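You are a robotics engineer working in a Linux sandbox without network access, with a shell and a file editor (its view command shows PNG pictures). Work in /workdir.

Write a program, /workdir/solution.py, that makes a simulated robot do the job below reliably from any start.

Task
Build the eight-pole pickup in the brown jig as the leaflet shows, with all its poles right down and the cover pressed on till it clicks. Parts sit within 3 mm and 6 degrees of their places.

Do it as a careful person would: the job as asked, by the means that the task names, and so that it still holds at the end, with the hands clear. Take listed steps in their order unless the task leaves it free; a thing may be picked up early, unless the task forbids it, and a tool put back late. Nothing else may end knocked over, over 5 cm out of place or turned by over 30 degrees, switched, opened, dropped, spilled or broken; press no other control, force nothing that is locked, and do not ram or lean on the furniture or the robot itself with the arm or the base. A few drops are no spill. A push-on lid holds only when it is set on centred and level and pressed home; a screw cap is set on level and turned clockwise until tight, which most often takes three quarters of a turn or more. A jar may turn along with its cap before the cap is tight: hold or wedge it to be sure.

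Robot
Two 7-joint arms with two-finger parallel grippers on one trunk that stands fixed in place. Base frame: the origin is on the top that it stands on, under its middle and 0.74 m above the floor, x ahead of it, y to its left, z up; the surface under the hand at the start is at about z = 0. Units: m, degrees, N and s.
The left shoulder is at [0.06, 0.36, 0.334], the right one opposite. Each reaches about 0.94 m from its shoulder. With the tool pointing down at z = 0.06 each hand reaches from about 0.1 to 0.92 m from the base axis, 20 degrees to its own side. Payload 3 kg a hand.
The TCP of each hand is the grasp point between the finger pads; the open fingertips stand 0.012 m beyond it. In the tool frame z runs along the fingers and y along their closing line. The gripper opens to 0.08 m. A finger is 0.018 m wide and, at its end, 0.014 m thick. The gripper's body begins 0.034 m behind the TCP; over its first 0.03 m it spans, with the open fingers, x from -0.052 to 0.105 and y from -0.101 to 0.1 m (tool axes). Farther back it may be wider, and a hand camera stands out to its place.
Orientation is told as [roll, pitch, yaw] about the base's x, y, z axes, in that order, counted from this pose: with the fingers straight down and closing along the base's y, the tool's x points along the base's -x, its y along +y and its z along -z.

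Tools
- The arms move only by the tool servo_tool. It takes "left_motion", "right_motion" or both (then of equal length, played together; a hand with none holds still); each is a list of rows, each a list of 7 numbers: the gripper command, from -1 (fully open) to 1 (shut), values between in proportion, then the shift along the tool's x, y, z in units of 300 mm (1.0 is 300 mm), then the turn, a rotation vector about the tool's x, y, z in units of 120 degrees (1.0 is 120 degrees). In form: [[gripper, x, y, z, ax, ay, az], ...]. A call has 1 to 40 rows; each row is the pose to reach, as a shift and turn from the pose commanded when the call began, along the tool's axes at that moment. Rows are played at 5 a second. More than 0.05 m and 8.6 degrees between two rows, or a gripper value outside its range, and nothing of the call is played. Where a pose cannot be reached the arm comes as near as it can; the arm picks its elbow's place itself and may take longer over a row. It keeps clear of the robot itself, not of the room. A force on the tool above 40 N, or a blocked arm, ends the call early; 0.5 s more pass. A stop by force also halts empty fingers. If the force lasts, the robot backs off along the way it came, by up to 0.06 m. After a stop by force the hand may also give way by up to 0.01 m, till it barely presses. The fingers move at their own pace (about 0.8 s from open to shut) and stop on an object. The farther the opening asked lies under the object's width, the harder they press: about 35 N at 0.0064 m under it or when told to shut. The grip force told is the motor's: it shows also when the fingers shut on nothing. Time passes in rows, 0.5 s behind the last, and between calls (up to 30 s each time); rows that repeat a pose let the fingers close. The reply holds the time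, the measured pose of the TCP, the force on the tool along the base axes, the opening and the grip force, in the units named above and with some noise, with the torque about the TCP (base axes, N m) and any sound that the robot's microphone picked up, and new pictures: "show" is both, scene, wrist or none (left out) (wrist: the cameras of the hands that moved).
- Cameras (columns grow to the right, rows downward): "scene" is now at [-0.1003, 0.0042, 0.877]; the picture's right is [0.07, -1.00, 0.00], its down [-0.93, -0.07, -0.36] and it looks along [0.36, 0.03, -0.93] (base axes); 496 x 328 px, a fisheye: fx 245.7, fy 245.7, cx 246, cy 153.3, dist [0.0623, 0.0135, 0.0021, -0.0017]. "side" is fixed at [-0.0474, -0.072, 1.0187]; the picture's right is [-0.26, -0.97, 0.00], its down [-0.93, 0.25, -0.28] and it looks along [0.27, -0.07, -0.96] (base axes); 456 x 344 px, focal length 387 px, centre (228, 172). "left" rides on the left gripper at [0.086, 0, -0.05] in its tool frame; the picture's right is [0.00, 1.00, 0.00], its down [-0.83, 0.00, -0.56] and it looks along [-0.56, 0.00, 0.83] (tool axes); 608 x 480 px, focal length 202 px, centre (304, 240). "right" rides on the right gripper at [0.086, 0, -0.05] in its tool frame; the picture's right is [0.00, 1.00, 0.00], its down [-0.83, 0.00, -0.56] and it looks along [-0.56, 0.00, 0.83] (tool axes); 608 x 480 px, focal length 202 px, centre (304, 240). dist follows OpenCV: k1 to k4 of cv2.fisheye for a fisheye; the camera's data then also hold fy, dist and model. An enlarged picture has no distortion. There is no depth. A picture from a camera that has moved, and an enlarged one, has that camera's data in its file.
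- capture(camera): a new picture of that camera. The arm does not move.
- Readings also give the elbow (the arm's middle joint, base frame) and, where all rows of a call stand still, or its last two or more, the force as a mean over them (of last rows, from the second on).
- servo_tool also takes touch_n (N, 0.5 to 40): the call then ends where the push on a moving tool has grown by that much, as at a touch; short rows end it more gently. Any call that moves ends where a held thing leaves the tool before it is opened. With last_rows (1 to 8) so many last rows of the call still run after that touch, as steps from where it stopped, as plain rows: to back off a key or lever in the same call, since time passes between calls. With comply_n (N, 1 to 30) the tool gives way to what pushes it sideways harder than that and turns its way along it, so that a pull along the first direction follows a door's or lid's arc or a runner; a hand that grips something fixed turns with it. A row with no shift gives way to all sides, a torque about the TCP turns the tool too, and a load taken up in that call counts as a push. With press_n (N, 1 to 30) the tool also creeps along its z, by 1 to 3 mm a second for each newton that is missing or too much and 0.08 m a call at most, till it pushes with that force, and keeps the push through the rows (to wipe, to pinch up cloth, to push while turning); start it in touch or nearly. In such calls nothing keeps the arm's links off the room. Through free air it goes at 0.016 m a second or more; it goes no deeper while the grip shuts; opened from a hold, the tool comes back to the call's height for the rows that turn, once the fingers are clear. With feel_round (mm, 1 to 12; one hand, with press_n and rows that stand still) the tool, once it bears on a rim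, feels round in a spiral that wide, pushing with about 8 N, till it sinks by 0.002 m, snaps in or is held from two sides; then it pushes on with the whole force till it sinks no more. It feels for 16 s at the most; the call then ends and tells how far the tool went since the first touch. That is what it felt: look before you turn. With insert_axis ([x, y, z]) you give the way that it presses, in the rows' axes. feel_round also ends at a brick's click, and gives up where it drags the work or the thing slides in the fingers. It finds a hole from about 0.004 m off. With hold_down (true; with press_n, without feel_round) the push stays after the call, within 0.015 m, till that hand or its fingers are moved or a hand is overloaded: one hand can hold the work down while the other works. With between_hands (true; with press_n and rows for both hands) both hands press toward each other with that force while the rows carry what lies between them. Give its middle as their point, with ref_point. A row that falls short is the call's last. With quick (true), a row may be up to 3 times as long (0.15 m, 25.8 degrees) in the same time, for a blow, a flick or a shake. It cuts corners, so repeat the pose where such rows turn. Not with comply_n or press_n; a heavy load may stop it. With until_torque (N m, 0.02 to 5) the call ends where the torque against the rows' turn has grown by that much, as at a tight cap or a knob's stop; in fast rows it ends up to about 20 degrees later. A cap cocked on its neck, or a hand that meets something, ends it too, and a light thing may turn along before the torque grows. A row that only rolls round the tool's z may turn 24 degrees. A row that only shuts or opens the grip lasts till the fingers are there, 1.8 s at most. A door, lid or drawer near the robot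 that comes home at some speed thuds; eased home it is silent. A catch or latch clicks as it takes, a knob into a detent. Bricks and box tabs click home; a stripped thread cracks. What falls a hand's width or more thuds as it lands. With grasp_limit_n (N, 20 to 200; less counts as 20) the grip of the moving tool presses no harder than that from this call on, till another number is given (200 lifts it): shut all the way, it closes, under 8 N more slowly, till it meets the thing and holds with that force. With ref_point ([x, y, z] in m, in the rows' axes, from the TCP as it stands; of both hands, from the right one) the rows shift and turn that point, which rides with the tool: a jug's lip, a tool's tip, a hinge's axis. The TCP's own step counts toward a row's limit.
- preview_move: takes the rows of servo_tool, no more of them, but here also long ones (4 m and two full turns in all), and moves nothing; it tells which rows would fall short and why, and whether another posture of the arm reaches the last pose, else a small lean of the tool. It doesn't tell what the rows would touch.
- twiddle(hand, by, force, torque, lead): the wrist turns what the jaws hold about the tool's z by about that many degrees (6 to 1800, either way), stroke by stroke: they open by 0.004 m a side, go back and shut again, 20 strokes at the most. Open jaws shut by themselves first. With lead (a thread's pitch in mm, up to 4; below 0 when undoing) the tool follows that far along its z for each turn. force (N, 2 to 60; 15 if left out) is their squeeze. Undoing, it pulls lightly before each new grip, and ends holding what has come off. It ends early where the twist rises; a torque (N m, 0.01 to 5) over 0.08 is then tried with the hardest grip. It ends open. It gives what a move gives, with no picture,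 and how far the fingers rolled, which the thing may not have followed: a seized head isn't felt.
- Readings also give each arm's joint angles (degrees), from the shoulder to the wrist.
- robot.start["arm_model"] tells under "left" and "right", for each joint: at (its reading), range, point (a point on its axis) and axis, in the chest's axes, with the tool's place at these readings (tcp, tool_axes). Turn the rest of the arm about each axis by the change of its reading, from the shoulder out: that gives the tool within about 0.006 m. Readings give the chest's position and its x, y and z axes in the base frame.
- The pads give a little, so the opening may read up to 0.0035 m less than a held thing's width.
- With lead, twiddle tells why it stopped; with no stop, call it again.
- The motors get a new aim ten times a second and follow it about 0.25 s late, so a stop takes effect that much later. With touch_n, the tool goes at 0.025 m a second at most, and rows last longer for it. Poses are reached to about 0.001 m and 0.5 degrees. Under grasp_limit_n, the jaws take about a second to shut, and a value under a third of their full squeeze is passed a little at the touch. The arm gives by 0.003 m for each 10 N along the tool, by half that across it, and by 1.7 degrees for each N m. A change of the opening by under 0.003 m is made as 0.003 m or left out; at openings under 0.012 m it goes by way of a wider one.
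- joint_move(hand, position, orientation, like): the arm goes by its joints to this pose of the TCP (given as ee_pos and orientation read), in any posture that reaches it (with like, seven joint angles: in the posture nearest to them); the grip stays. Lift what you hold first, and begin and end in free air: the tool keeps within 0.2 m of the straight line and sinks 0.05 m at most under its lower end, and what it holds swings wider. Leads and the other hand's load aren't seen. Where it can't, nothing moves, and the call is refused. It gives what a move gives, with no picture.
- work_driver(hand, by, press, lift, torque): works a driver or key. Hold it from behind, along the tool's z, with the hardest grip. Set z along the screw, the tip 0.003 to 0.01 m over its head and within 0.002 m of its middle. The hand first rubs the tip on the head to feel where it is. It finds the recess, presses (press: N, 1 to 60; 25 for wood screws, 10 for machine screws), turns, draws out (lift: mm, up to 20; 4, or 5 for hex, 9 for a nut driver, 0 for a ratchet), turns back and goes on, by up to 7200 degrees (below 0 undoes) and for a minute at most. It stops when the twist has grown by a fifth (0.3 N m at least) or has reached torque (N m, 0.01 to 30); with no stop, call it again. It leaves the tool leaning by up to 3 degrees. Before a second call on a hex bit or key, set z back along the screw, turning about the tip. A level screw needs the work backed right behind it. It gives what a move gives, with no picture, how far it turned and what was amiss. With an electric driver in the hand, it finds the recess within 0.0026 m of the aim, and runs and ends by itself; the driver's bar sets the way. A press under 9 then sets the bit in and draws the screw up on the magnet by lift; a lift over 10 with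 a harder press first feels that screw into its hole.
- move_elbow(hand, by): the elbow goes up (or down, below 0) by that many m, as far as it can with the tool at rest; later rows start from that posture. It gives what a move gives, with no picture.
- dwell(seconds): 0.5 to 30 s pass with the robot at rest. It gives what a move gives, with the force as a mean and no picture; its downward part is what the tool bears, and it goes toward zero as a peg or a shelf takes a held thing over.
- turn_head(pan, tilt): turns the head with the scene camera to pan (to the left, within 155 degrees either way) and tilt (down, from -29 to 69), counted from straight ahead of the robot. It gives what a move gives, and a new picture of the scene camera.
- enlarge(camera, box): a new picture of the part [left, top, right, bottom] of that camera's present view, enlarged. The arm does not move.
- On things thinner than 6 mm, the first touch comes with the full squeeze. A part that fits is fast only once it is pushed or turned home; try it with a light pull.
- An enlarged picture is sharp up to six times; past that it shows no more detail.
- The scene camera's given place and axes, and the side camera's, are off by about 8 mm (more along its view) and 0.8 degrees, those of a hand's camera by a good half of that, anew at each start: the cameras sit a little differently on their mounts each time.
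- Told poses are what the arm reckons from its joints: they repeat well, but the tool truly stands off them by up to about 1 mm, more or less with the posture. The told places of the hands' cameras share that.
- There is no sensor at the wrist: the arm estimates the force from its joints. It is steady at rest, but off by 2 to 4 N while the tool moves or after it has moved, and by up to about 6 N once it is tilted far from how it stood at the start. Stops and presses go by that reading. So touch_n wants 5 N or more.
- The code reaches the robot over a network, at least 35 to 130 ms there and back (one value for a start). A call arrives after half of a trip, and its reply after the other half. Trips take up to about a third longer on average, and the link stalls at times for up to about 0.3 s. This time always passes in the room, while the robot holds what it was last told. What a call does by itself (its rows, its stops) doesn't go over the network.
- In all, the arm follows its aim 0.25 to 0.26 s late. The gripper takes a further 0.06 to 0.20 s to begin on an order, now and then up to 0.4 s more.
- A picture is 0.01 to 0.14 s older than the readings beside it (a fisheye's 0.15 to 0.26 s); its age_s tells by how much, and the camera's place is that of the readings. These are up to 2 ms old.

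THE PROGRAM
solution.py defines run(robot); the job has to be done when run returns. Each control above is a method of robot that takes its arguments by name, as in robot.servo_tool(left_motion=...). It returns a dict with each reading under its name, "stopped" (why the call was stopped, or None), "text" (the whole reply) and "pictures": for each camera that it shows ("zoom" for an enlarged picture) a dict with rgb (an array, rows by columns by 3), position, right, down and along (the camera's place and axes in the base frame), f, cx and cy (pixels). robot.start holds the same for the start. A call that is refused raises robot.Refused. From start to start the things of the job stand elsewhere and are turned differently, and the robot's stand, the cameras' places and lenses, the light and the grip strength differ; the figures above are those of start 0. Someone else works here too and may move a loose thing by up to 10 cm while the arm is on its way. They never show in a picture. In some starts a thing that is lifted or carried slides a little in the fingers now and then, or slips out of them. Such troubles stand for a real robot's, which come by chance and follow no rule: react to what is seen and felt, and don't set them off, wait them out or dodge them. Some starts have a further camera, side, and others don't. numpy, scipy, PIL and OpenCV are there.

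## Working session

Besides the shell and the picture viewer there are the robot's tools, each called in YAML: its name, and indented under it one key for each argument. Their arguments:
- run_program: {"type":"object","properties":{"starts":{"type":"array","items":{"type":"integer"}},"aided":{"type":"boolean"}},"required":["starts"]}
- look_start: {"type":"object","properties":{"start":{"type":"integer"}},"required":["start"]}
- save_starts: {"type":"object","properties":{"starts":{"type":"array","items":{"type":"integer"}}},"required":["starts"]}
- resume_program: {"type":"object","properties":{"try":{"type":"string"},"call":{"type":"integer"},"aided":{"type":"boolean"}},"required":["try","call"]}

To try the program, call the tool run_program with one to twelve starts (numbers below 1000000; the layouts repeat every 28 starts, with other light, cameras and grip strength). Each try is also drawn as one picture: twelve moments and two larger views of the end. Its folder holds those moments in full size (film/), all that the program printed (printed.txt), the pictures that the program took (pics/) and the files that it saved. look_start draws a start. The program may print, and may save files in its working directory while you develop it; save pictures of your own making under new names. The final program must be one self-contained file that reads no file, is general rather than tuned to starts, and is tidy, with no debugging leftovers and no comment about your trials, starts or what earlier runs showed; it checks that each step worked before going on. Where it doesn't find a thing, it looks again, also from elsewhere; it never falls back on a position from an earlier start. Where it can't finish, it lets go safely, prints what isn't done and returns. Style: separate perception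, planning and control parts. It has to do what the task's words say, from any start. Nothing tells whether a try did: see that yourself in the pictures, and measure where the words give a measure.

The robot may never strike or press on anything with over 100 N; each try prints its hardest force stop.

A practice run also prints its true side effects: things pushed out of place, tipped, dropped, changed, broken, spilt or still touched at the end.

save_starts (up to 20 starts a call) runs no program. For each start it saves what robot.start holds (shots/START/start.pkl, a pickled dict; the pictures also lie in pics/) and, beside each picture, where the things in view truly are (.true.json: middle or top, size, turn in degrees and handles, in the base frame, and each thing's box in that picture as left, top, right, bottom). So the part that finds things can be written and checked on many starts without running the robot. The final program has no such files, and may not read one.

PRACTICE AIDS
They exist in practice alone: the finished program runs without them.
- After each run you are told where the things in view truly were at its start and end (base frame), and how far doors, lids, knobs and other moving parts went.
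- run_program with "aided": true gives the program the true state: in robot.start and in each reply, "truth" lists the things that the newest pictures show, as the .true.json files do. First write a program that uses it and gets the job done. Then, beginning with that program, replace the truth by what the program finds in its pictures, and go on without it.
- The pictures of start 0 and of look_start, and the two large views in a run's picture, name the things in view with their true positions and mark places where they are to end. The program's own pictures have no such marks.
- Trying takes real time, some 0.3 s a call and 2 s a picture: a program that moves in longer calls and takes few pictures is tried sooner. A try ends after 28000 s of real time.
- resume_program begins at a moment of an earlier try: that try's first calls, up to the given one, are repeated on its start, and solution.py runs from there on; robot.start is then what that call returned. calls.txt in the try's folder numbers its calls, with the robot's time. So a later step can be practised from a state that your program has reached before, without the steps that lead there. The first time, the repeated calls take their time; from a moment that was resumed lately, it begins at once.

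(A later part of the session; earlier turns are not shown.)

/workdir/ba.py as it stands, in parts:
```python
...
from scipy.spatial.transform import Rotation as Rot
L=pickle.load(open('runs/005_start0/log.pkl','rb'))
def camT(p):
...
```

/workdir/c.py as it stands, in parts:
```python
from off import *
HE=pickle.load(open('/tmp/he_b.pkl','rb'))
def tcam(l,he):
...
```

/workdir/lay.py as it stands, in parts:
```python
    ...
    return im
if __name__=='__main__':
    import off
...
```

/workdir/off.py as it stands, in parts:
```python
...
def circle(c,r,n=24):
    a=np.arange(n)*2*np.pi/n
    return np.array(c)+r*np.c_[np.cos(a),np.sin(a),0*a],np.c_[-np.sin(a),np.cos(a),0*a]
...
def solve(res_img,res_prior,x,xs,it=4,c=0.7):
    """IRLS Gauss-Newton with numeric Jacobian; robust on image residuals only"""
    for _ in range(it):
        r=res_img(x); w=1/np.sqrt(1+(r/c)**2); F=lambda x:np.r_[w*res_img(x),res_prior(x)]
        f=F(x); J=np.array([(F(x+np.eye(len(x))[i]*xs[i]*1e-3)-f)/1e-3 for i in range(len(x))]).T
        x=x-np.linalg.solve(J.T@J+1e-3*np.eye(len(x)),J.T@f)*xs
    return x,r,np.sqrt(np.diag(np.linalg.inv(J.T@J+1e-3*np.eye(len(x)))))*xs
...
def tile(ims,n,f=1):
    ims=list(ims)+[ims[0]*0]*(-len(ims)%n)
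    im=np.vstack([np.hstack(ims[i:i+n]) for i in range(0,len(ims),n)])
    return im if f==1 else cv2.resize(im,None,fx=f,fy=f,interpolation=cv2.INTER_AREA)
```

View /workdir/v/t.png

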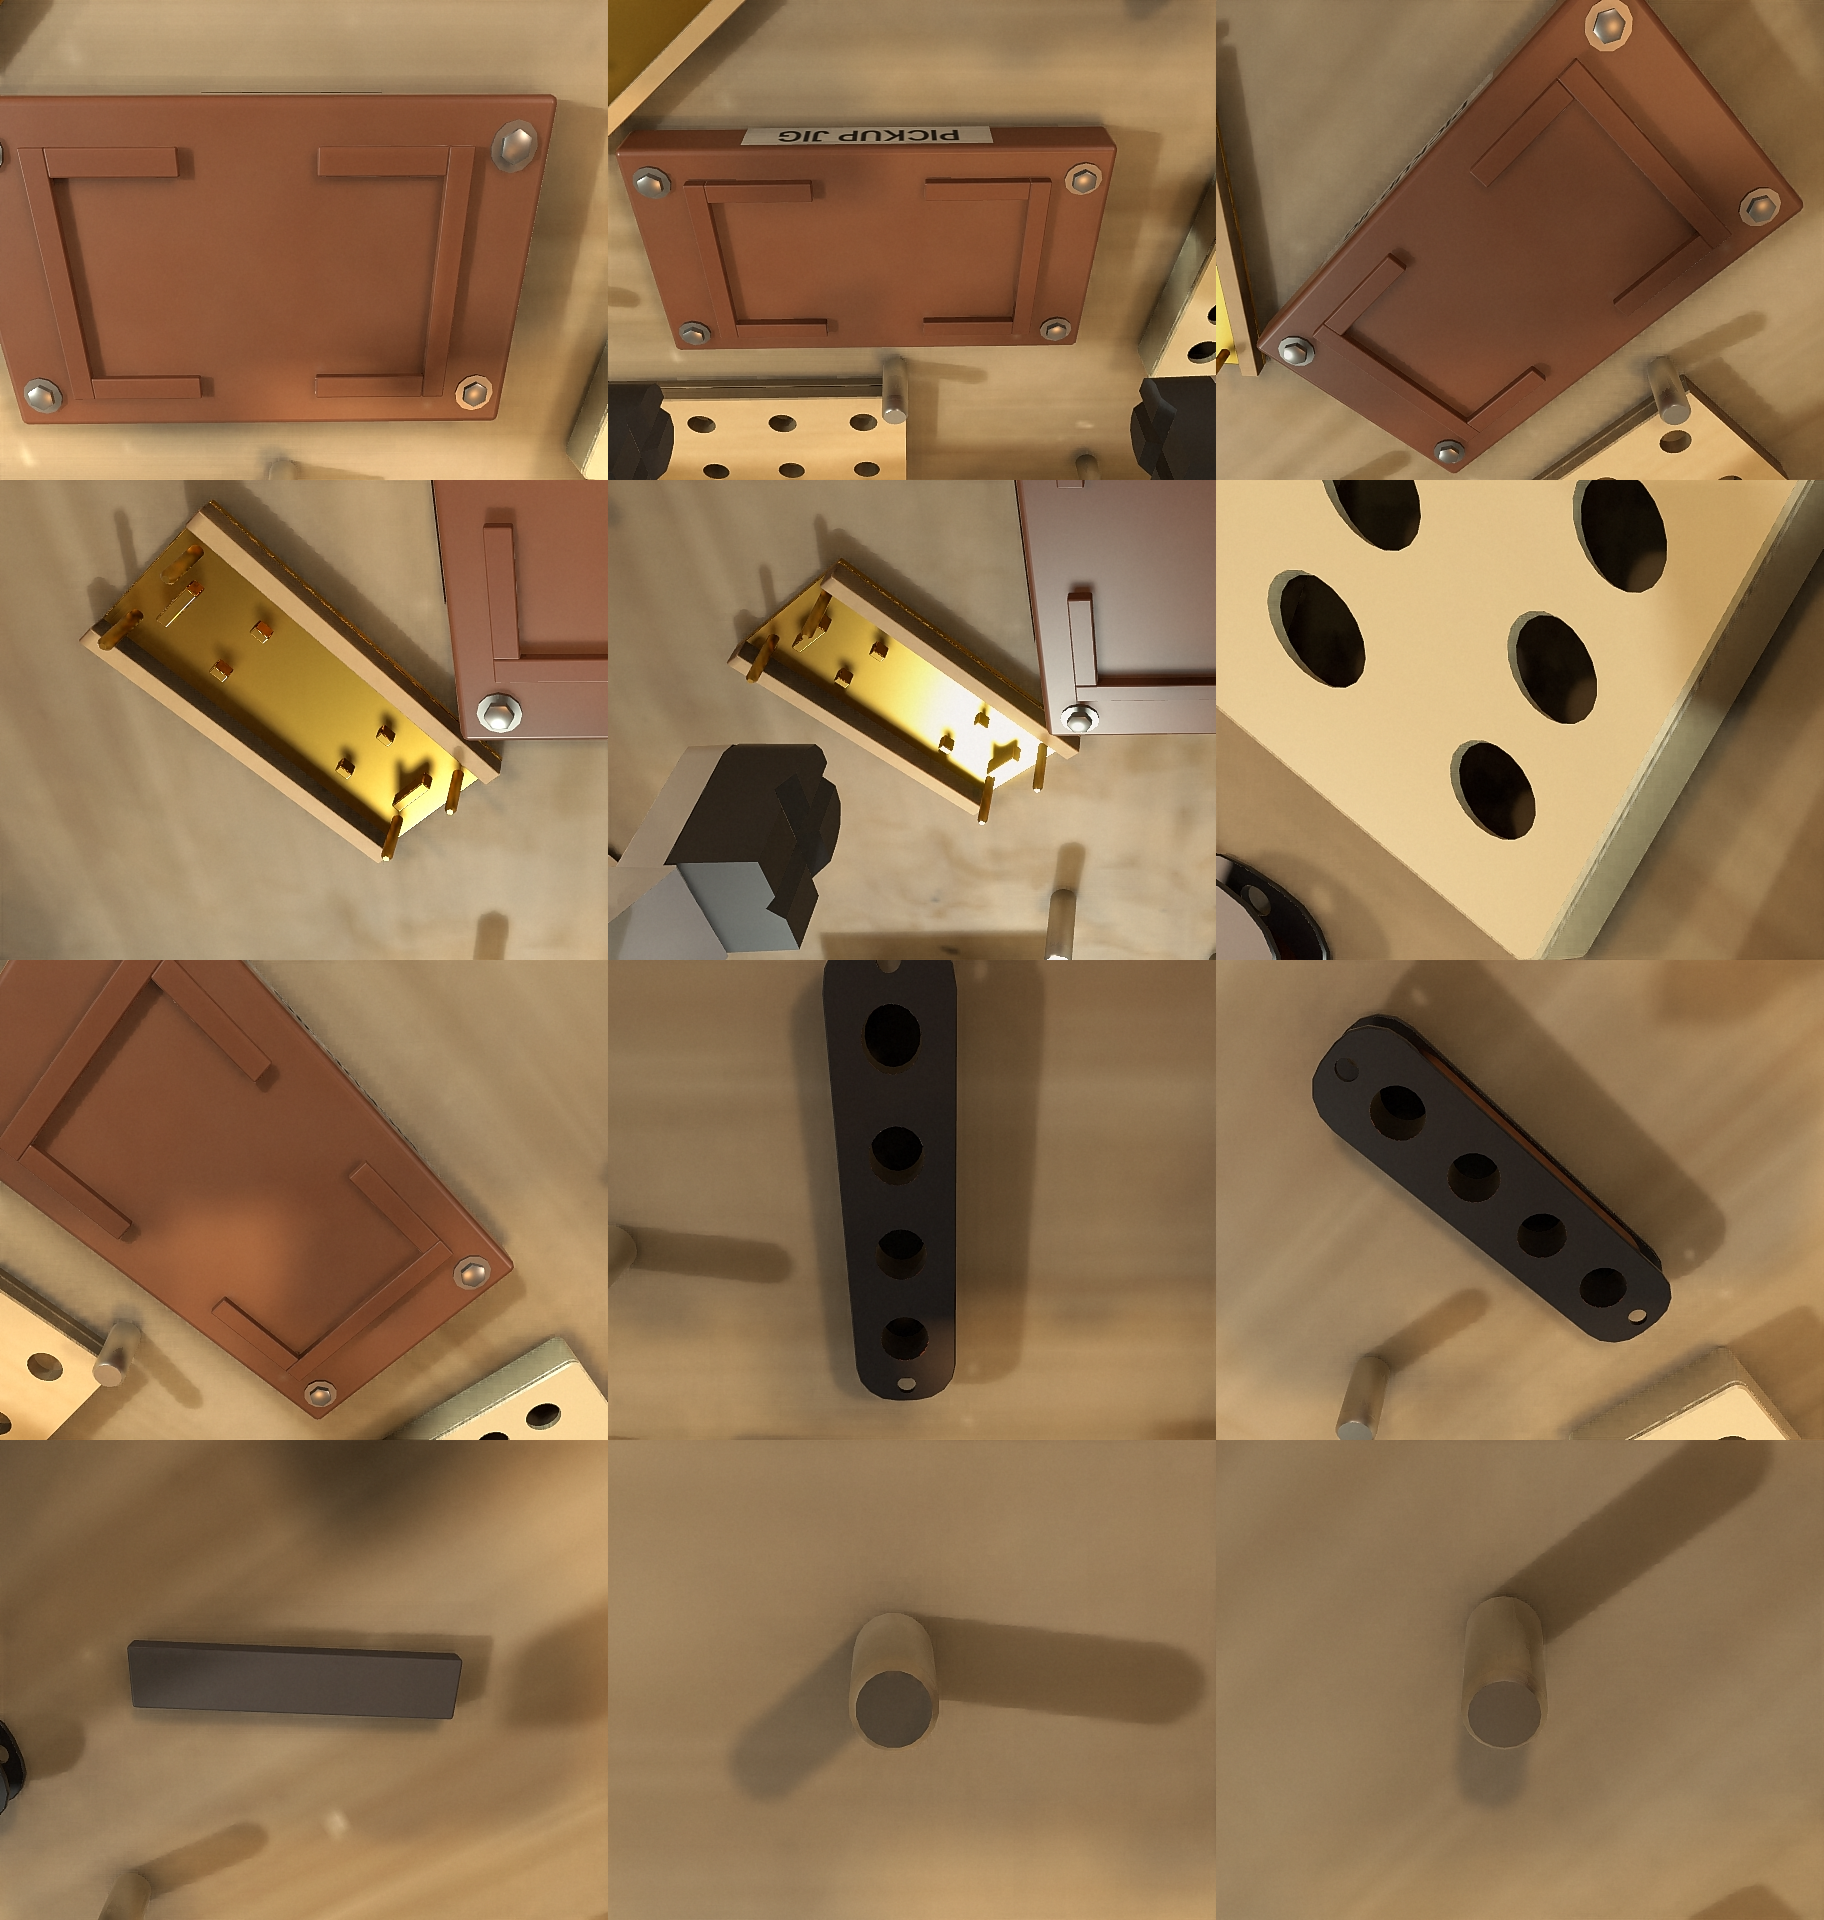

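```bash
mkdir -p /workdir/src; cd /workdir; cat > src/10_geometry.py <<'E'
"""Builds the eight-pole pickup in its jig.

Lengths are in mm and angles in degrees; a pose is a 4 x 4 matrix. The file has
five parts: geometry, perception, planning, control and the task itself.
"""
import itertools
from dataclasses import dataclass

import cv2
import numpy as np
from scipy import ndimage
from scipy.spatial.transform import Rotation

# =============================================================================
# Geometry
# =============================================================================

HANDS = ("left", "right")
UP = np.array([0.0, 0.0, 1.0])
POINTING_DOWN = np.diag([-1.0, 1.0, -1.0])
CORNERS = ((1, 1), (-1, 1), (-1, -1), (1, -1))


def frame(rotation, position):
    pose = np.eye(4)
    pose[:3, :3], pose[:3, 3] = rotation, position
    return pose


def motion(x=0.0, y=0.0, z=0.0, rx=0.0, ry=0.0, rz=0.0):
    """The pose that a shift and a rotation vector lead to."""
    return frame(cv2.Rodrigues(np.radians([rx, ry, rz], dtype=float))[0], (x, y, z))


def motion_of(pose):
    """The six numbers that motion() turns into this pose."""
    return np.r_[pose[:3, 3], Rotation.from_matrix(pose[:3, :3]).as_rotvec(degrees=True)]


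def inverse(pose):
    return frame(pose[:3, :3].T, -pose[:3, :3].T @ pose[:3, 3])


def transform(pose, points):
    return np.asarray(points, float) @ pose[:3, :3].T + pose[:3, 3]


def shifted(pose, shift):
    """The pose moved along the base axes."""
    return frame(pose[:3, :3], pose[:3, 3] + shift)


def yaw_of(pose):
    return np.degrees(np.arctan2(pose[1, 0], pose[0, 0]))


def tilt_of(pose):
    return np.degrees(np.arccos(np.clip(abs(pose[2, 2]), 0, 1)))


def flattened(pose, z=None):
    """The level pose with the same place and yaw."""
    return motion(pose[0, 3], pose[1, 3], pose[2, 3] if z is None else z, rz=yaw_of(pose))


def gap_between(a, b):
    """Distance and angle from one pose to another."""
    step = motion_of(inverse(a) @ b)
    return np.linalg.norm(step[:3]), np.linalg.norm(step[3:])


def blend(a, b, share):
    return a @ motion(*(share * motion_of(inverse(a) @ b)))


def unit(vectors):
    vectors = np.asarray(vectors, float)
    return vectors / np.maximum(np.linalg.norm(vectors, axis=-1, keepdims=True), 1e-9)


def rectangle(half_x, half_y, x=0.0, y=0.0, radius=0.0, pieces=5):
    """Corner points of a rectangle, anticlockwise, with rounded corners if asked."""
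    turns = np.linspace(0, np.pi / 2, pieces + 1) if radius else np.zeros(1)
    return np.vstack([np.c_[x + sx * (half_x - radius) + radius * np.cos(turns + k * np.pi / 2),
                            y + sy * (half_y - radius) + radius * np.sin(turns + k * np.pi / 2)]
                      for k, (sx, sy) in enumerate(CORNERS)])


def ring(radius, x=0.0, y=0.0, pieces=16):
    turns = np.arange(pieces) * 2 * np.pi / pieces
    return np.c_[x + radius * np.cos(turns), y + radius * np.sin(turns)]


class Solid:
    """A convex body, kept as the planes that bound it."""

    def __init__(self, normals, offsets):
        self.normals, self.offsets = np.asarray(normals, float), np.asarray(offsets, float)

    @classmethod
    def prism(cls, outline, foot, top):
        sides = np.roll(outline, -1, axis=0) - outline
        normals = unit(np.c_[sides[:, 1], -sides[:, 0], np.zeros(len(sides))])
        offsets = (normals[:, :2] * outline).sum(axis=1)
        return cls(np.vstack([normals, UP, -UP]), np.r_[offsets, top, -foot])

    def placed(self, pose):
        normals = self.normals @ pose[:3, :3].T
        return Solid(normals, self.offsets + normals @ pose[:3, 3])

    def distance(self, points):
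        """A lower bound of the distance to each point; below zero inside."""
        return (points @ self.normals.T - self.offsets).max(axis=-1)

    def hides(self, points, eye, margin):
        """Whether the body, grown by the margin, lies between each point and the eye."""
        height = points @ self.normals.T - self.offsets - margin
        slope = (eye - points) @ self.normals.T
        slope[np.abs(slope) < 1e-9] = 1e-9
        crossing = -height / slope
        enter = np.where(slope < 0, crossing, 0.0).max(axis=1).clip(0.0)
        leave = np.where(slope > 0, crossing, 1.0).min(axis=1).clip(None, 1.0)
        return enter < leave


class Shape:
    """What a thing looks like: its edges, its upright rods and the solids that hide them."""

    def __init__(self, name, size, spacing=2.0):
        self.name, self.size, self.spacing = name, np.array(size, float), spacing
        self.points, self.tangents = np.zeros((0, 3)), np.zeros((0, 3))
        self.solids, self.rods = [], []

    def add_line(self, start, end):
        start, end = np.array(start, float), np.array(end, float)
        count = max(1, round(np.linalg.norm(end - start) / self.spacing))
        shares = (np.arange(count)[:, None] + 0.5) / count
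        self.points = np.vstack([self.points, start + shares * (end - start)])
        self.tangents = np.vstack([self.tangents, np.tile(unit(end - start), (count, 1))])

    def add_loop(self, outline, z):
        for start, end in zip(outline, np.roll(outline, -1, axis=0)):
            self.add_line((*start, z), (*end, z))

    def add_circle(self, radius, x, y, z, count=16):
        spokes = ring(1.0, pieces=count)
        self.points = np.vstack([self.points, np.c_[(x, y) + radius * spokes, np.full(count, z)]])
        self.tangents = np.vstack([self.tangents, np.c_[-spokes[:, 1], spokes[:, 0], np.zeros(count)]])

    def add_block(self, outline, foot, top, edges=("top",)):
        self.solids.append(Solid.prism(outline, foot, top))
        if "top" in edges:
            self.add_loop(outline, top)
        if "foot" in edges:
            self.add_loop(outline, foot)
        if "sides" in edges:
            for corner in outline:
                self.add_line((*corner, foot), (*corner, top))

    def add_rod(self, radius, x, y, foot, top):
        self.rods.append((radius, x, y, foot, top))
        self.solids.append(Solid.prism(ring(radius, x, y, 12), foot, top))

    def edges_seen_from(self, eye):
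        """Edge points and tangents, with the flanks that the rods show to this eye."""
        points, tangents = [self.points], [self.tangents]
        for radius, x, y, foot, top in self.rods:
            heights = np.linspace(foot, top, round((top - foot) / self.spacing) + 2)[1:-1]
            toward = eye[:2] - (x, y)
            bearing = np.arctan2(toward[1], toward[0])
            spread = np.arccos(min(1.0, radius / max(np.linalg.norm(toward), 1e-6)))
            for turn in (bearing - spread, bearing + spread):
                flank = (x + radius * np.cos(turn), y + radius * np.sin(turn))
                points.append(np.c_[np.tile(flank, (len(heights), 1)), heights])
                tangents.append(np.tile(UP, (len(heights), 1)))
        return np.vstack(points), np.vstack(tangents)

    def solids_at(self, pose):
        return [solid.placed(pose) for solid in self.solids]
E
cat > src/30_vision.py <<'E'


# =============================================================================
# Perception: pictures and edge fitting
# =============================================================================

class View:
    """A picture with the pose of the camera that took it."""

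    def __init__(self, picture, pose, screens=()):
        self.rgb = np.ascontiguousarray(picture["rgb"])
        self.focal = float(picture["f"])
        self.centre = np.array([picture["cx"], picture["cy"]], float) - 0.5
        self.pose, self.screens = pose, list(screens)
        self._light, self._fields = None, {}

    @property
    def eye(self):
        return self.pose[:3, 3]

    def project(self, points):
        local = (points - self.eye) @ self.pose[:3, :3]
        return self.centre + self.focal * local[..., :2] / np.maximum(local[..., 2:], 1e-3)

    def holds(self, pixels, border=4.0):
        rows, columns = self.rgb.shape[:2]
        return ((pixels >= border) & (pixels <= (columns - 1 - border, rows - 1 - border))).all(axis=-1)

    def sees(self, points, screens=()):
        """Which points lie in the picture and are hidden neither by the hand nor by the screens."""
        seen = self.holds(self.project(points))
        for solid, margin in [*((solid, 0.8) for solid in self.screens), *((solid, -0.15) for solid in screens)]:
            seen[seen] = ~solid.hides(points[seen], self.eye, margin)
        return seen

    def grain_at(self, point):
        """Millimetres to a pixel at this point."""
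        return max((point - self.eye) @ self.pose[:3, 2], 1.0) / self.focal

    @property
    def light(self):
        """The smoothed picture in linear light, where blur does not shift an edge."""
        if self._light is None:
            self._light = cv2.GaussianBlur((self.rgb.astype(np.float32) / 128) ** 2.2, (0, 0), 0.8)
        return self._light

    def field(self, blur):
        """Edge directions as doubled angles, of length near one on any clear edge."""
        blur = round(2 * max(blur, 0.5)) / 2
        if blur not in self._fields:
            self._fields[blur] = cv2.GaussianBlur(edge_field(self.rgb), (0, 0), blur)
        return self._fields[blur]


def edge_field(rgb, faint=2.5):
    smooth = cv2.GaussianBlur(rgb.astype(np.float32), (0, 0), 0.9)
    dx, dy = (cv2.Sobel(smooth, -1, *order, scale=1 / 8) for order in ((1, 0), (0, 1)))
    doubled = np.dstack([(dx * dx - dy * dy).mean(axis=2), (2 * dx * dy).mean(axis=2)])
    strength = np.hypot(doubled[..., 0], doubled[..., 1])
    ridge = strength / (cv2.dilate(strength, np.ones((5, 5))) + 1e-6)
    return doubled * (ridge / (strength + faint ** 2))[..., None]


def sample(image, pixels, method=cv2.INTER_LINEAR):
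    pixels = pixels.astype(np.float32)
    return cv2.remap(image, pixels[..., 0], pixels[..., 1], method, borderMode=cv2.BORDER_REPLICATE)


class Outline:
    """The edge points of a posed shape that one view shows, and how they move with the pose."""

    def __init__(self, view, shape, pose, screens=()):
        local, tangents = shape.edges_seen_from(transform(inverse(pose), view.eye))
        points = transform(pose, local)
        seen = view.sees(points, [*shape.solids_at(pose), *screens])
        self.view, self.index, self.local, self.points = view, np.flatnonzero(seen), local[seen], points[seen]
        self.pixels = view.project(self.points)
        self.along = unit(view.project(self.points + 0.05 * tangents[seen] @ pose[:3, :3].T) - self.pixels)
        self.across = self.along[:, ::-1] * (-1, 1)
        self.flow = np.stack([view.project(transform(pose @ motion(*step), self.local)) - self.pixels
                              for step in 0.01 * np.eye(6)], axis=2) / 0.01

    def scores(self, steps, blur):
        """Summed agreement with the picture's edges, for each small motion of the shape."""
        shifts = (self.flow.reshape(-1, 6) @ steps.T).reshape(len(self.pixels), 2, -1).transpose(0, 2, 1)
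        values = sample(self.view.field(blur), self.pixels[:, None] + shifts)
        nx, ny = self.across.T
        return (nx * nx - ny * ny) @ values[..., 0] + (2 * nx * ny) @ values[..., 1]

    def offsets(self, reach, faint=1.2):
        """How far across each point the likeliest edge lies, in pixels, and how clear it is (0 to 1)."""
        steps = np.arange(-reach - 1.5, reach + 1.6, 0.5)
        line = self.pixels[:, None] + steps[None, :, None] * self.across[:, None]
        profile = sum(sample(self.view.light, line + side * self.along[:, None], cv2.INTER_CUBIC)
                      for side in (-1.5, 0.0, 1.5)) / 3
        slope = np.sqrt(((profile[:, 2:] - profile[:, :-2]) ** 2).mean(axis=2))
        level = ndimage.uniform_filter1d(profile.mean(axis=2), 7, axis=1, mode="nearest")[:, 2:-2]
        before, here, after = slope[:, :-2], slope[:, 1:-1], slope[:, 2:]
        contrast = 58 * here / (level.clip(0) + 0.02) ** 0.545
        clarity = np.where((here >= before) & (here > after), contrast ** 2 / (contrast ** 2 + 9 * faint ** 2), 0.0)
        places = steps[2:-2] + 0.25 * (before - after) / np.minimum(before - 2 * here + after, -1e-9)
        merit = np.where(clarity > 0, clarity * np.exp(-0.5 * (places.clip(-99, 99) / (0.6 * reach)) ** 2), 0.0)
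        best = (np.arange(len(merit)), merit.argmax(axis=1))
        return np.where(clarity[best] > 0, places[best], 0.0), clarity[best]


@dataclass
class Fit:
    pose: np.ndarray
    support: float = 0.0
    count: int = 0
    spread: np.ndarray = None


def outlines_of(shape, pose, views, screens):
    outlines = [Outline(view, shape, pose, screens) for view in views]
    return [outline for outline in outlines if len(outline.pixels) >= 6]


def search(shape, pose, views, span, screens=(), keep=3):
    """The best few poses on a grid round this one; span is its half size in the shape's own axes."""
    outlines = outlines_of(shape, pose, views, screens)
    if not outlines:
        return []
    speed = np.sqrt(np.mean(np.vstack([(outline.flow ** 2).sum(axis=1) for outline in outlines]), axis=0))
    travel, blur = np.asarray(span, float) * speed, 1.0
    while np.prod(2 * np.floor(travel / (1.5 * blur) + 0.5) + 1) > 12000:
        blur += 0.5
    axes = [np.linspace(-half, half, 2 * count + 1) if count else np.zeros(1)
            for half, count in zip(span, np.floor(travel / (1.5 * blur) + 0.5).astype(int))]
    steps = np.stack(np.meshgrid(*axes, indexing="ij"), axis=-1)
    scores = sum(outline.scores(steps.reshape(-1, 6), blur) for outline in outlines).reshape(steps.shape[:-1])
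    peaks = np.argwhere(scores == ndimage.maximum_filter(scores, 3, mode="nearest"))
    peaks = sorted(map(tuple, peaks), key=lambda peak: -scores[peak])[:keep]
    return [pose @ motion(*steps[peak]) for peak in peaks]


def refine(shape, pose, views, anchor, leeway, screens=()):
    """Draws the shape onto the edges near it; leeway says how far it may stray from the anchor."""
    stiffness = np.diag(1 / np.maximum(leeway, 1e-3) ** 2)
    for reach, tolerance in ((4.0, 2.0), (3.0, 1.0), (2.0, 0.6), (2.0, 0.5)):
        outlines = outlines_of(shape, pose, views, screens)
        if not outlines:
            return Fit(pose)
        slopes = np.vstack([np.einsum("ni,nij->nj", outline.across, outline.flow) for outline in outlines])
        offsets, clarity = np.hstack([outline.offsets(reach) for outline in outlines])
        astray, step = motion_of(inverse(anchor) @ pose), np.zeros(6)
        for _ in range(4):
            weights = clarity / (1 + ((offsets - slopes @ step) / tolerance) ** 2)
            normal = (slopes.T * weights) @ slopes + stiffness
            step = np.linalg.solve(normal, slopes.T @ (weights * offsets) - stiffness @ astray)
        pose = pose @ motion(*step)
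    support = np.mean(clarity * np.exp(-0.5 * ((offsets - slopes @ step) / 0.7) ** 2))
    return Fit(pose, float(support), len(offsets), np.sqrt(np.diag(np.linalg.inv(normal))))


def locate(shape, guess, views, span, leeway=None, screens=()):
    """The pose near the guess that explains the pictures best."""
    leeway = np.asarray(span if leeway is None else leeway, float)
    starts = [guess, *search(shape, guess, views, span, screens)]
    fits = [refine(shape, start, views, guess, leeway, screens) for start in starts]
    return max(fits, key=lambda fit: fit.support * np.sqrt(fit.count))
E
cat > mk.sh <<'E'
#!/bin/bash
# lib.py = all sections; solution.py = lib + optional extra file
cd /workdir; cat src/[0-9]*.py > lib.py
if [ -n "$1" ]; then cat lib.py "$@" > solution.py; fi
E
chmod +x mk.sh; ./mk.sh
cat > dims.py <<'E'
import pickle,sys,numpy as np,cv2,off
from lib import *
HE=pickle.load(open('/tmp/he_b.pkl','rb'))
def view(l,he):
    R,t,f,cx,cy=off.cam(l,he,'tcp'); return View(l['pic'],frame(R,t*1e3))
def jig(d):
    s=Shape('jig',(138,79,14))
    s.add_block(rectangle(d['L'],d['W']),0,d['H'],edges=())
    for sx in (-1,1):
        s.add_line((sx*d['L'],-36,d['H2']),(sx*d['L'],36,d['H2'])); s.add_line((-66,sx*d['W'],d['H2']),(66,sx*d['W'],d['H2']))
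        a,b=d['px'],d['ox']; s.add_block(rectangle((b-a)/2,d['oy'],sx*(a+b)/2),d['H'],d['R'],edges=('top','foot'))
    for sx,sy in CORNERS:
        s.add_circle(d['wr'],sx*d['wx'],sy*d['wy'],d['wz'])
        s.add_rod(3.2,sx*d['wx'],sy*d['wy'],14,17.5); s.rods=[]
        s.add_block(rectangle((d['px']-d['gx'])/2,(d['oy']-d['py'])/2,sx*(d['px']+d['gx'])/2,sy*(d['oy']+d['py'])/2),d['H'],d['R'],edges=('top','foot'))
    return s
def base(d):
    s=Shape('base',(90,47,18))
    s.add_block(rectangle(d['L'],d['W']),0,d['T'],edges=('top','foot'))
    for sy in (-1,1):
        s.add_block(rectangle(d['sL'],(d['so']-d['si'])/2,0,sy*(d['so']+d['si'])/2),d['T'],d['sz'],edges=('top','sides'))
        s.add_block(rectangle(d['ea'],d['eb'],sy*d['ex']),d['T'],d['ez'])
    for sx,sy in CORNERS:
        s.add_rod(d['pr'],sx*d['px'],sy*d['py'],2,15)
        s.add_block(rectangle(d['na'],d['nb'],sx*d['nx'],sy*d['ny']),d['T'],d['nz'])
    return s
def coil(d):
    s=Shape('coil',(88,22,12))
    o=rectangle(d['L'],d['W'],radius=d['r'])
    s.add_block(o,d['H']-d['T'],d['H'],edges=('top','foot')); s.add_block(o,0,d['T'],edges=('top','foot')); s.add_block(rectangle(35,9.5,radius=9),1,11,edges=())
    for i in (-1.5,-.5,.5,1.5): s.add_circle(d['hr'],i*d['p'],0,d['H'])
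    for i in (-1,1): s.add_circle(d['er'],i*d['ex'],0,d['H'],12)
    return s
def magnet(d):
    s=Shape('magnet',(66,12,6)); s.add_block(rectangle(d['L'],d['W']),0,d['H'],edges=('top','foot','sides')); return s
def cover(d):
    s=Shape('cover',(94,52,16)); s.add_block(rectangle(d['L'],d['W'],radius=d['r']),0,d['H'],edges=('foot',))
    s.add_loop(rectangle(d['L2'],d['W2'],radius=d['r2']),d['H'])
    for i in (-1.5,-.5,.5,1.5):
        for j in (-1,1): s.add_circle(d['hr'],i*d['p'],j*d['q'],d['H'])
    return s
def pole(d):
    s=Shape('pole',(10,10,24)); s.add_rod(d['r'],0,0,1,23); s.add_circle(d['t'],0,0,d['H'],24); s.add_circle(d['r'],0,0,d['f'],24); return s
D=dict(jig=(jig,dict(L=69,W=39.5,H=14,H2=13.5,px=45.5,ox=51.5,py=24.25,oy=30.4,gx=16,R=17.5,wr=5.2,wx=61,wy=30.3,wz=14.8),(326,-195,90)),
 base=(base,dict(L=45,W=23.5,T=2,sL=45,so=23.4,si=18.3,sz=8,ea=1.5,eb=5.75,ex=35,ez=6,pr=1.5,px=40,py=11.8,na=2,nb=1.2,nx=19,ny=7.6,nz=5.5),(246,-260,130)),
 coil=(coil,dict(L=44.25,W=11.1,r=9,H=12,T=1.5,hr=5.2,p=19,er=2.1,ex=40.2),(225,-43,2)),
 magnet=(magnet,dict(L=33,W=6,H=6),(143,-117,-122)),
 cover=(cover,dict(L=47,W=26,r=3,L2=46.5,W2=25.5,r2=2.5,H=16,hr=5.67,p=19,q=11.8),(340,-66,-6)),
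 pole=(pole,dict(r=4.9,t=4.2,H=24,f=0.8),None))
def drawfit(v,o,offs=None,k=1):
    im=cv2.resize(v.rgb[:,:,::-1],None,fx=k,fy=k,interpolation=cv2.INTER_CUBIC)
    for i,u in enumerate(o.pixels):
        good=offs is None or (offs[1][i]>.3 and abs(offs[0][i])<.8)
        cv2.circle(im,tuple((((u+.5)*k-.5)*16).astype(int)),14,(0,255,0) if good else (255,0,255),-1,cv2.LINE_AA,4)
    return im
if __name__=='__main__':
  L=pickle.load(open('runs/005_start0/log.pkl','rb'))
  name=sys.argv[1]; mk,d,p=D[name]
  V=[view(l,HE[0,'left','tcp']) for l in L if l['tag']==name]
  if p is None:
    c=[t['centre'] for l in L if l['tag']=='pole' for t in l['truth'] if 'pole' in t['name']]; 
    p=max(((x*1e3,y*1e3,0) for x,y,_ in c),key=lambda q:-np.linalg.norm(V[0].project(np.array([q[0],q[1],12]))-(304,240)))
  f=locate(mk(d),motion(p[0],p[1],-.5,rz=p[2]),V,(4,4,0,0,0,6*(name!='pole')),(4,4,.5,.05,.05,6)); print(motion_of(f.pose),f.support,f.count)
  poses=[refine(mk(d),f.pose,[v],f.pose,(.4,.4,.4,.1,.1,.1)).pose for v in V]
  keys=list(d); x=np.array([d[k] for k in keys],float); x0=x.copy(); n=len(x); P=f.pose; dv=np.array([(inverse(P)@q)[:3,3] for q in poses])
  for reach,tol in ((5,2),(4,1.5),(3,1),(2,.6),(2,.5),(2,.4),(2,.4)):
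    s=mk(dict(zip(keys,x))); rows=[];rhs=[];ws=[]; m=n+6+3*len(V)
    for k,v in enumerate(V):
        Q=P@motion(*dv[k]); o=Outline(v,s,Q); e,c=o.offsets(reach); J=np.zeros((len(e),m)); eye=transform(inverse(Q),v.eye)
        for i in range(n):
            for h in (1e-3,-1e-3):
                y=x.copy(); y[i]+=h; pts=mk(dict(zip(keys,y))).edges_seen_from(eye)[0]
                if len(pts)==len(s.edges_seen_from(eye)[0]): break
            J[:,i]=((v.project(transform(Q,pts[o.index]))-o.pixels)*o.across).sum(1)/h
        S=np.einsum('ni,nij->nj',o.across,o.flow); J[:,n:n+6]=S; J[:,n+6+3*k:n+9+3*k]=S[:,:3]
        rows.append(J);rhs.append(e);ws.append(c)
    J=np.vstack(rows);e=np.hstack(rhs);c=np.hstack(ws); st=np.zeros(m)
    pr=np.r_[np.full(n,1/.5**2),0,0,1/.1**2,100,100,0,np.full(3*len(V),1/.05**2)]; cur=np.r_[x-x0,0,0,P[2,3]+.5,motion_of(inverse(flattened(P))@P)[3:5],0,dv.ravel()]
    for _ in range(5):
        w=c/(1+((e-J@st)/tol)**2); N=(J.T*w)@J+np.diag(pr+1e-3); st=np.linalg.solve(N,J.T@(w*e)-pr*cur)
    x+=st[:n]; P=P@motion(*st[n:n+6]); dv+=st[n+6:].reshape(-1,3)
  sd=np.sqrt(np.diag(np.linalg.inv(N)))
  print(' '.join(f'{k}={v:.2f}({e:.2f})' for k,v,e in zip(keys,x,sd))); print(motion_of(P),yaw_of(P),dv.std(0),np.mean(c*np.exp(-.5*((e-J@st)/.7)**2)))
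  s=mk(dict(zip(keys,x))); ims=[]
  for k in np.linspace(0,len(V)-1,4).astype(int):
    o=Outline(V[k],s,P@motion(*dv[k])); ims.append(drawfit(V[k],o,o.offsets(2),1.5))
  cv2.imwrite(f'v/d_{name}.png',off.tile(ims,2))
E
for n in jig base coil magnet cover pole; do echo $n; python3 dims.py $n; done; cp /tmp/he_b.pkl /workdir/he_b.pkl
```

```text
jig
[ 325.513 -195.119    0.012   -0.059    0.139   90.011] 0.49813700456658155 5539
L=68.79(0.03) W=39.49(0.02) H=14.39(0.11) H2=14.14(0.11) px=46.02(0.02) ox=51.67(0.02) py=24.55(0.01) oy=30.07(0.02) gx=16.17(0.03) R=17.24(0.10) wr=5.17(0.02) wx=61.10(0.03) wy=30.02(0.03) wz=15.57(0.11)
[ 325.458 -195.096   -0.438    0.02    -0.022   90.04 ] 90.03950426466528 [0.062 0.092 0.035] 0.6990798655734985
base
[ 246.902 -259.748   -0.148    0.028   -0.14   130.224] 0.48735746126904217 5087
L=44.72(0.02) W=23.50(0.01) T=2.21(0.05) sL=44.80(0.02) so=23.27(0.01) si=18.22(0.01) sz=7.74(0.05) ea=1.35(0.02) eb=5.81(0.04) ex=35.30(0.02) ez=6.66(0.07) pr=1.50(0.01) px=40.22(0.02) py=11.78(0.02) na=1.93(0.03) nb=1.08(0.02) nx=18.98(0.03) ny=7.79(0.02) nz=5.84(0.06)
[ 246.776 -259.661    0.065   -0.011   -0.131  130.276] 130.27578542481217 [0.037 0.132 0.06 ] 0.7338501859641694
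coil
[225.381 -43.19    0.141   0.005   0.001   1.695] 0.6364875989370257 1185
L=44.52(0.05) W=11.25(0.02) r=9.03(0.13) H=12.22(0.09) T=1.06(0.06) hr=5.17(0.02) p=19.03(0.02) er=2.12(0.04) ex=40.30(0.05)
[225.412 -43.173  -0.299   0.025   0.032   1.728] 1.72761130202361 [0.026 0.055 0.01 ] 0.6763224930905388
magnet
[ 143.833 -117.13    -0.4      0.017    0.007 -122.286] 0.5513105019910552 497
L=32.75(0.05) W=5.86(0.02) H=6.05(0.10)
[ 143.841 -116.933   -0.366    0.04    -0.002 -122.319] -122.31903936214006 [0.016 0.066 0.018] 0.7604552223052614
cover
[339.985 -65.953  -0.243  -0.155  -0.045  -5.816] 0.5245249740210046 2219
pole
[ 236.738 -105.585    0.137   -0.002    0.006    0.013] 0.3930103456943767 237
r=4.75(0.02) t=3.98(0.01) H=24.65(0.12) f=1.63(0.14)
[ 236.504 -105.611   -0.441   -0.007   -0.013    0.08 ] 0.0803596382806336 [0.038 0.023 0.014] 0.7649555671668359Traceback (most recent call last):
  File "/workdir/dims.py", line 69, in <module>
    Q=P@motion(*dv[k]); o=Outline(v,s,Q); e,c=o.offsets(reach); J=np.zeros((len(e),m)); eye=transform(inverse(Q),v.eye)
                                              ~~~~~~~~~^^^^^^^
  File "/workdir/lib.py", line 273, in offsets
    profile = sum(sample(self.view.light, line + side * self.along[:, None], cv2.INTER_CUBIC)
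              ~~~^^^^^^^^^^^^^^^^^^^^^^^^^^^^^^^^^^^^^^^^^^^^^^^^^^^^^^^^^^^^^^^^^^^^^^^^^^^^
                  for side in (-1.5, 0.0, 1.5)) / 3
                  ^^^^^^^^^^^^^^^^^^^^^^^^^^^^^
  File "/workdir/lib.py", line 273, in <genexpr>
    profile = sum(sample(self.view.light, line + side * self.along[:, None], cv2.INTER_CUBIC)
                  ~~~~~~^^^^^^^^^^^^^^^^^^^^^^^^^^^^^^^^^^^^^^^^^^^^^^^^^^^^^^^^^^^^^^^^^^^^^
  File "/workdir/lib.py", line 245, in sample
    return cv2.remap(image, pixels[..., 0], pixels[..., 1], method, borderMode=cv2.BORDER_REPLICATE)
           ~~~~~~~~~^^^^^^^^^^^^^^^^^^^^^^^^^^^^^^^^^^^^^^^^^^^^^^^^^^^^^^^^^^^^^^^^^^^^^^^^^^^^^^^^
cv2.error: OpenCV(4.12.0) /io/opencv/modules/imgproc/src/imgwarp.cpp:1703: error: (-215:Assertion failed) !_map1.empty() in function 'remap'
```

```bash
cd /workdir; sed -i "s/^  f=locate(mk(d)/  V=[v for v in V if len(Outline(v,mk(d),motion(p[0],p[1],0,rz=p[2])).pixels)>40]\n  f=locate(mk(d)/" dims.py; python3 dims.py cover; python3 -c "
import cv2,off
cv2.imwrite('v/t.png',off.tile([cv2.imread(f'v/d_{n}.png')[:720] for n in ['jig','base','cover','pole']],1,0.7))"
```

```text
[339.985 -65.953  -0.243  -0.155  -0.045  -5.816] 0.5245249740210046 2219
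L=47.32(0.05) W=25.62(0.04) r=3.17(0.20) L2=46.75(0.03) W2=25.20(0.02) r2=2.56(0.12) H=15.65(0.07) hr=5.72(0.01) p=19.02(0.01) q=11.82(0.01)
[340.094 -65.676  -0.128  -0.034  -0.02   -5.739] -5.739330897336048 [0.089 0.066 0.042] 0.8383664975983305
```

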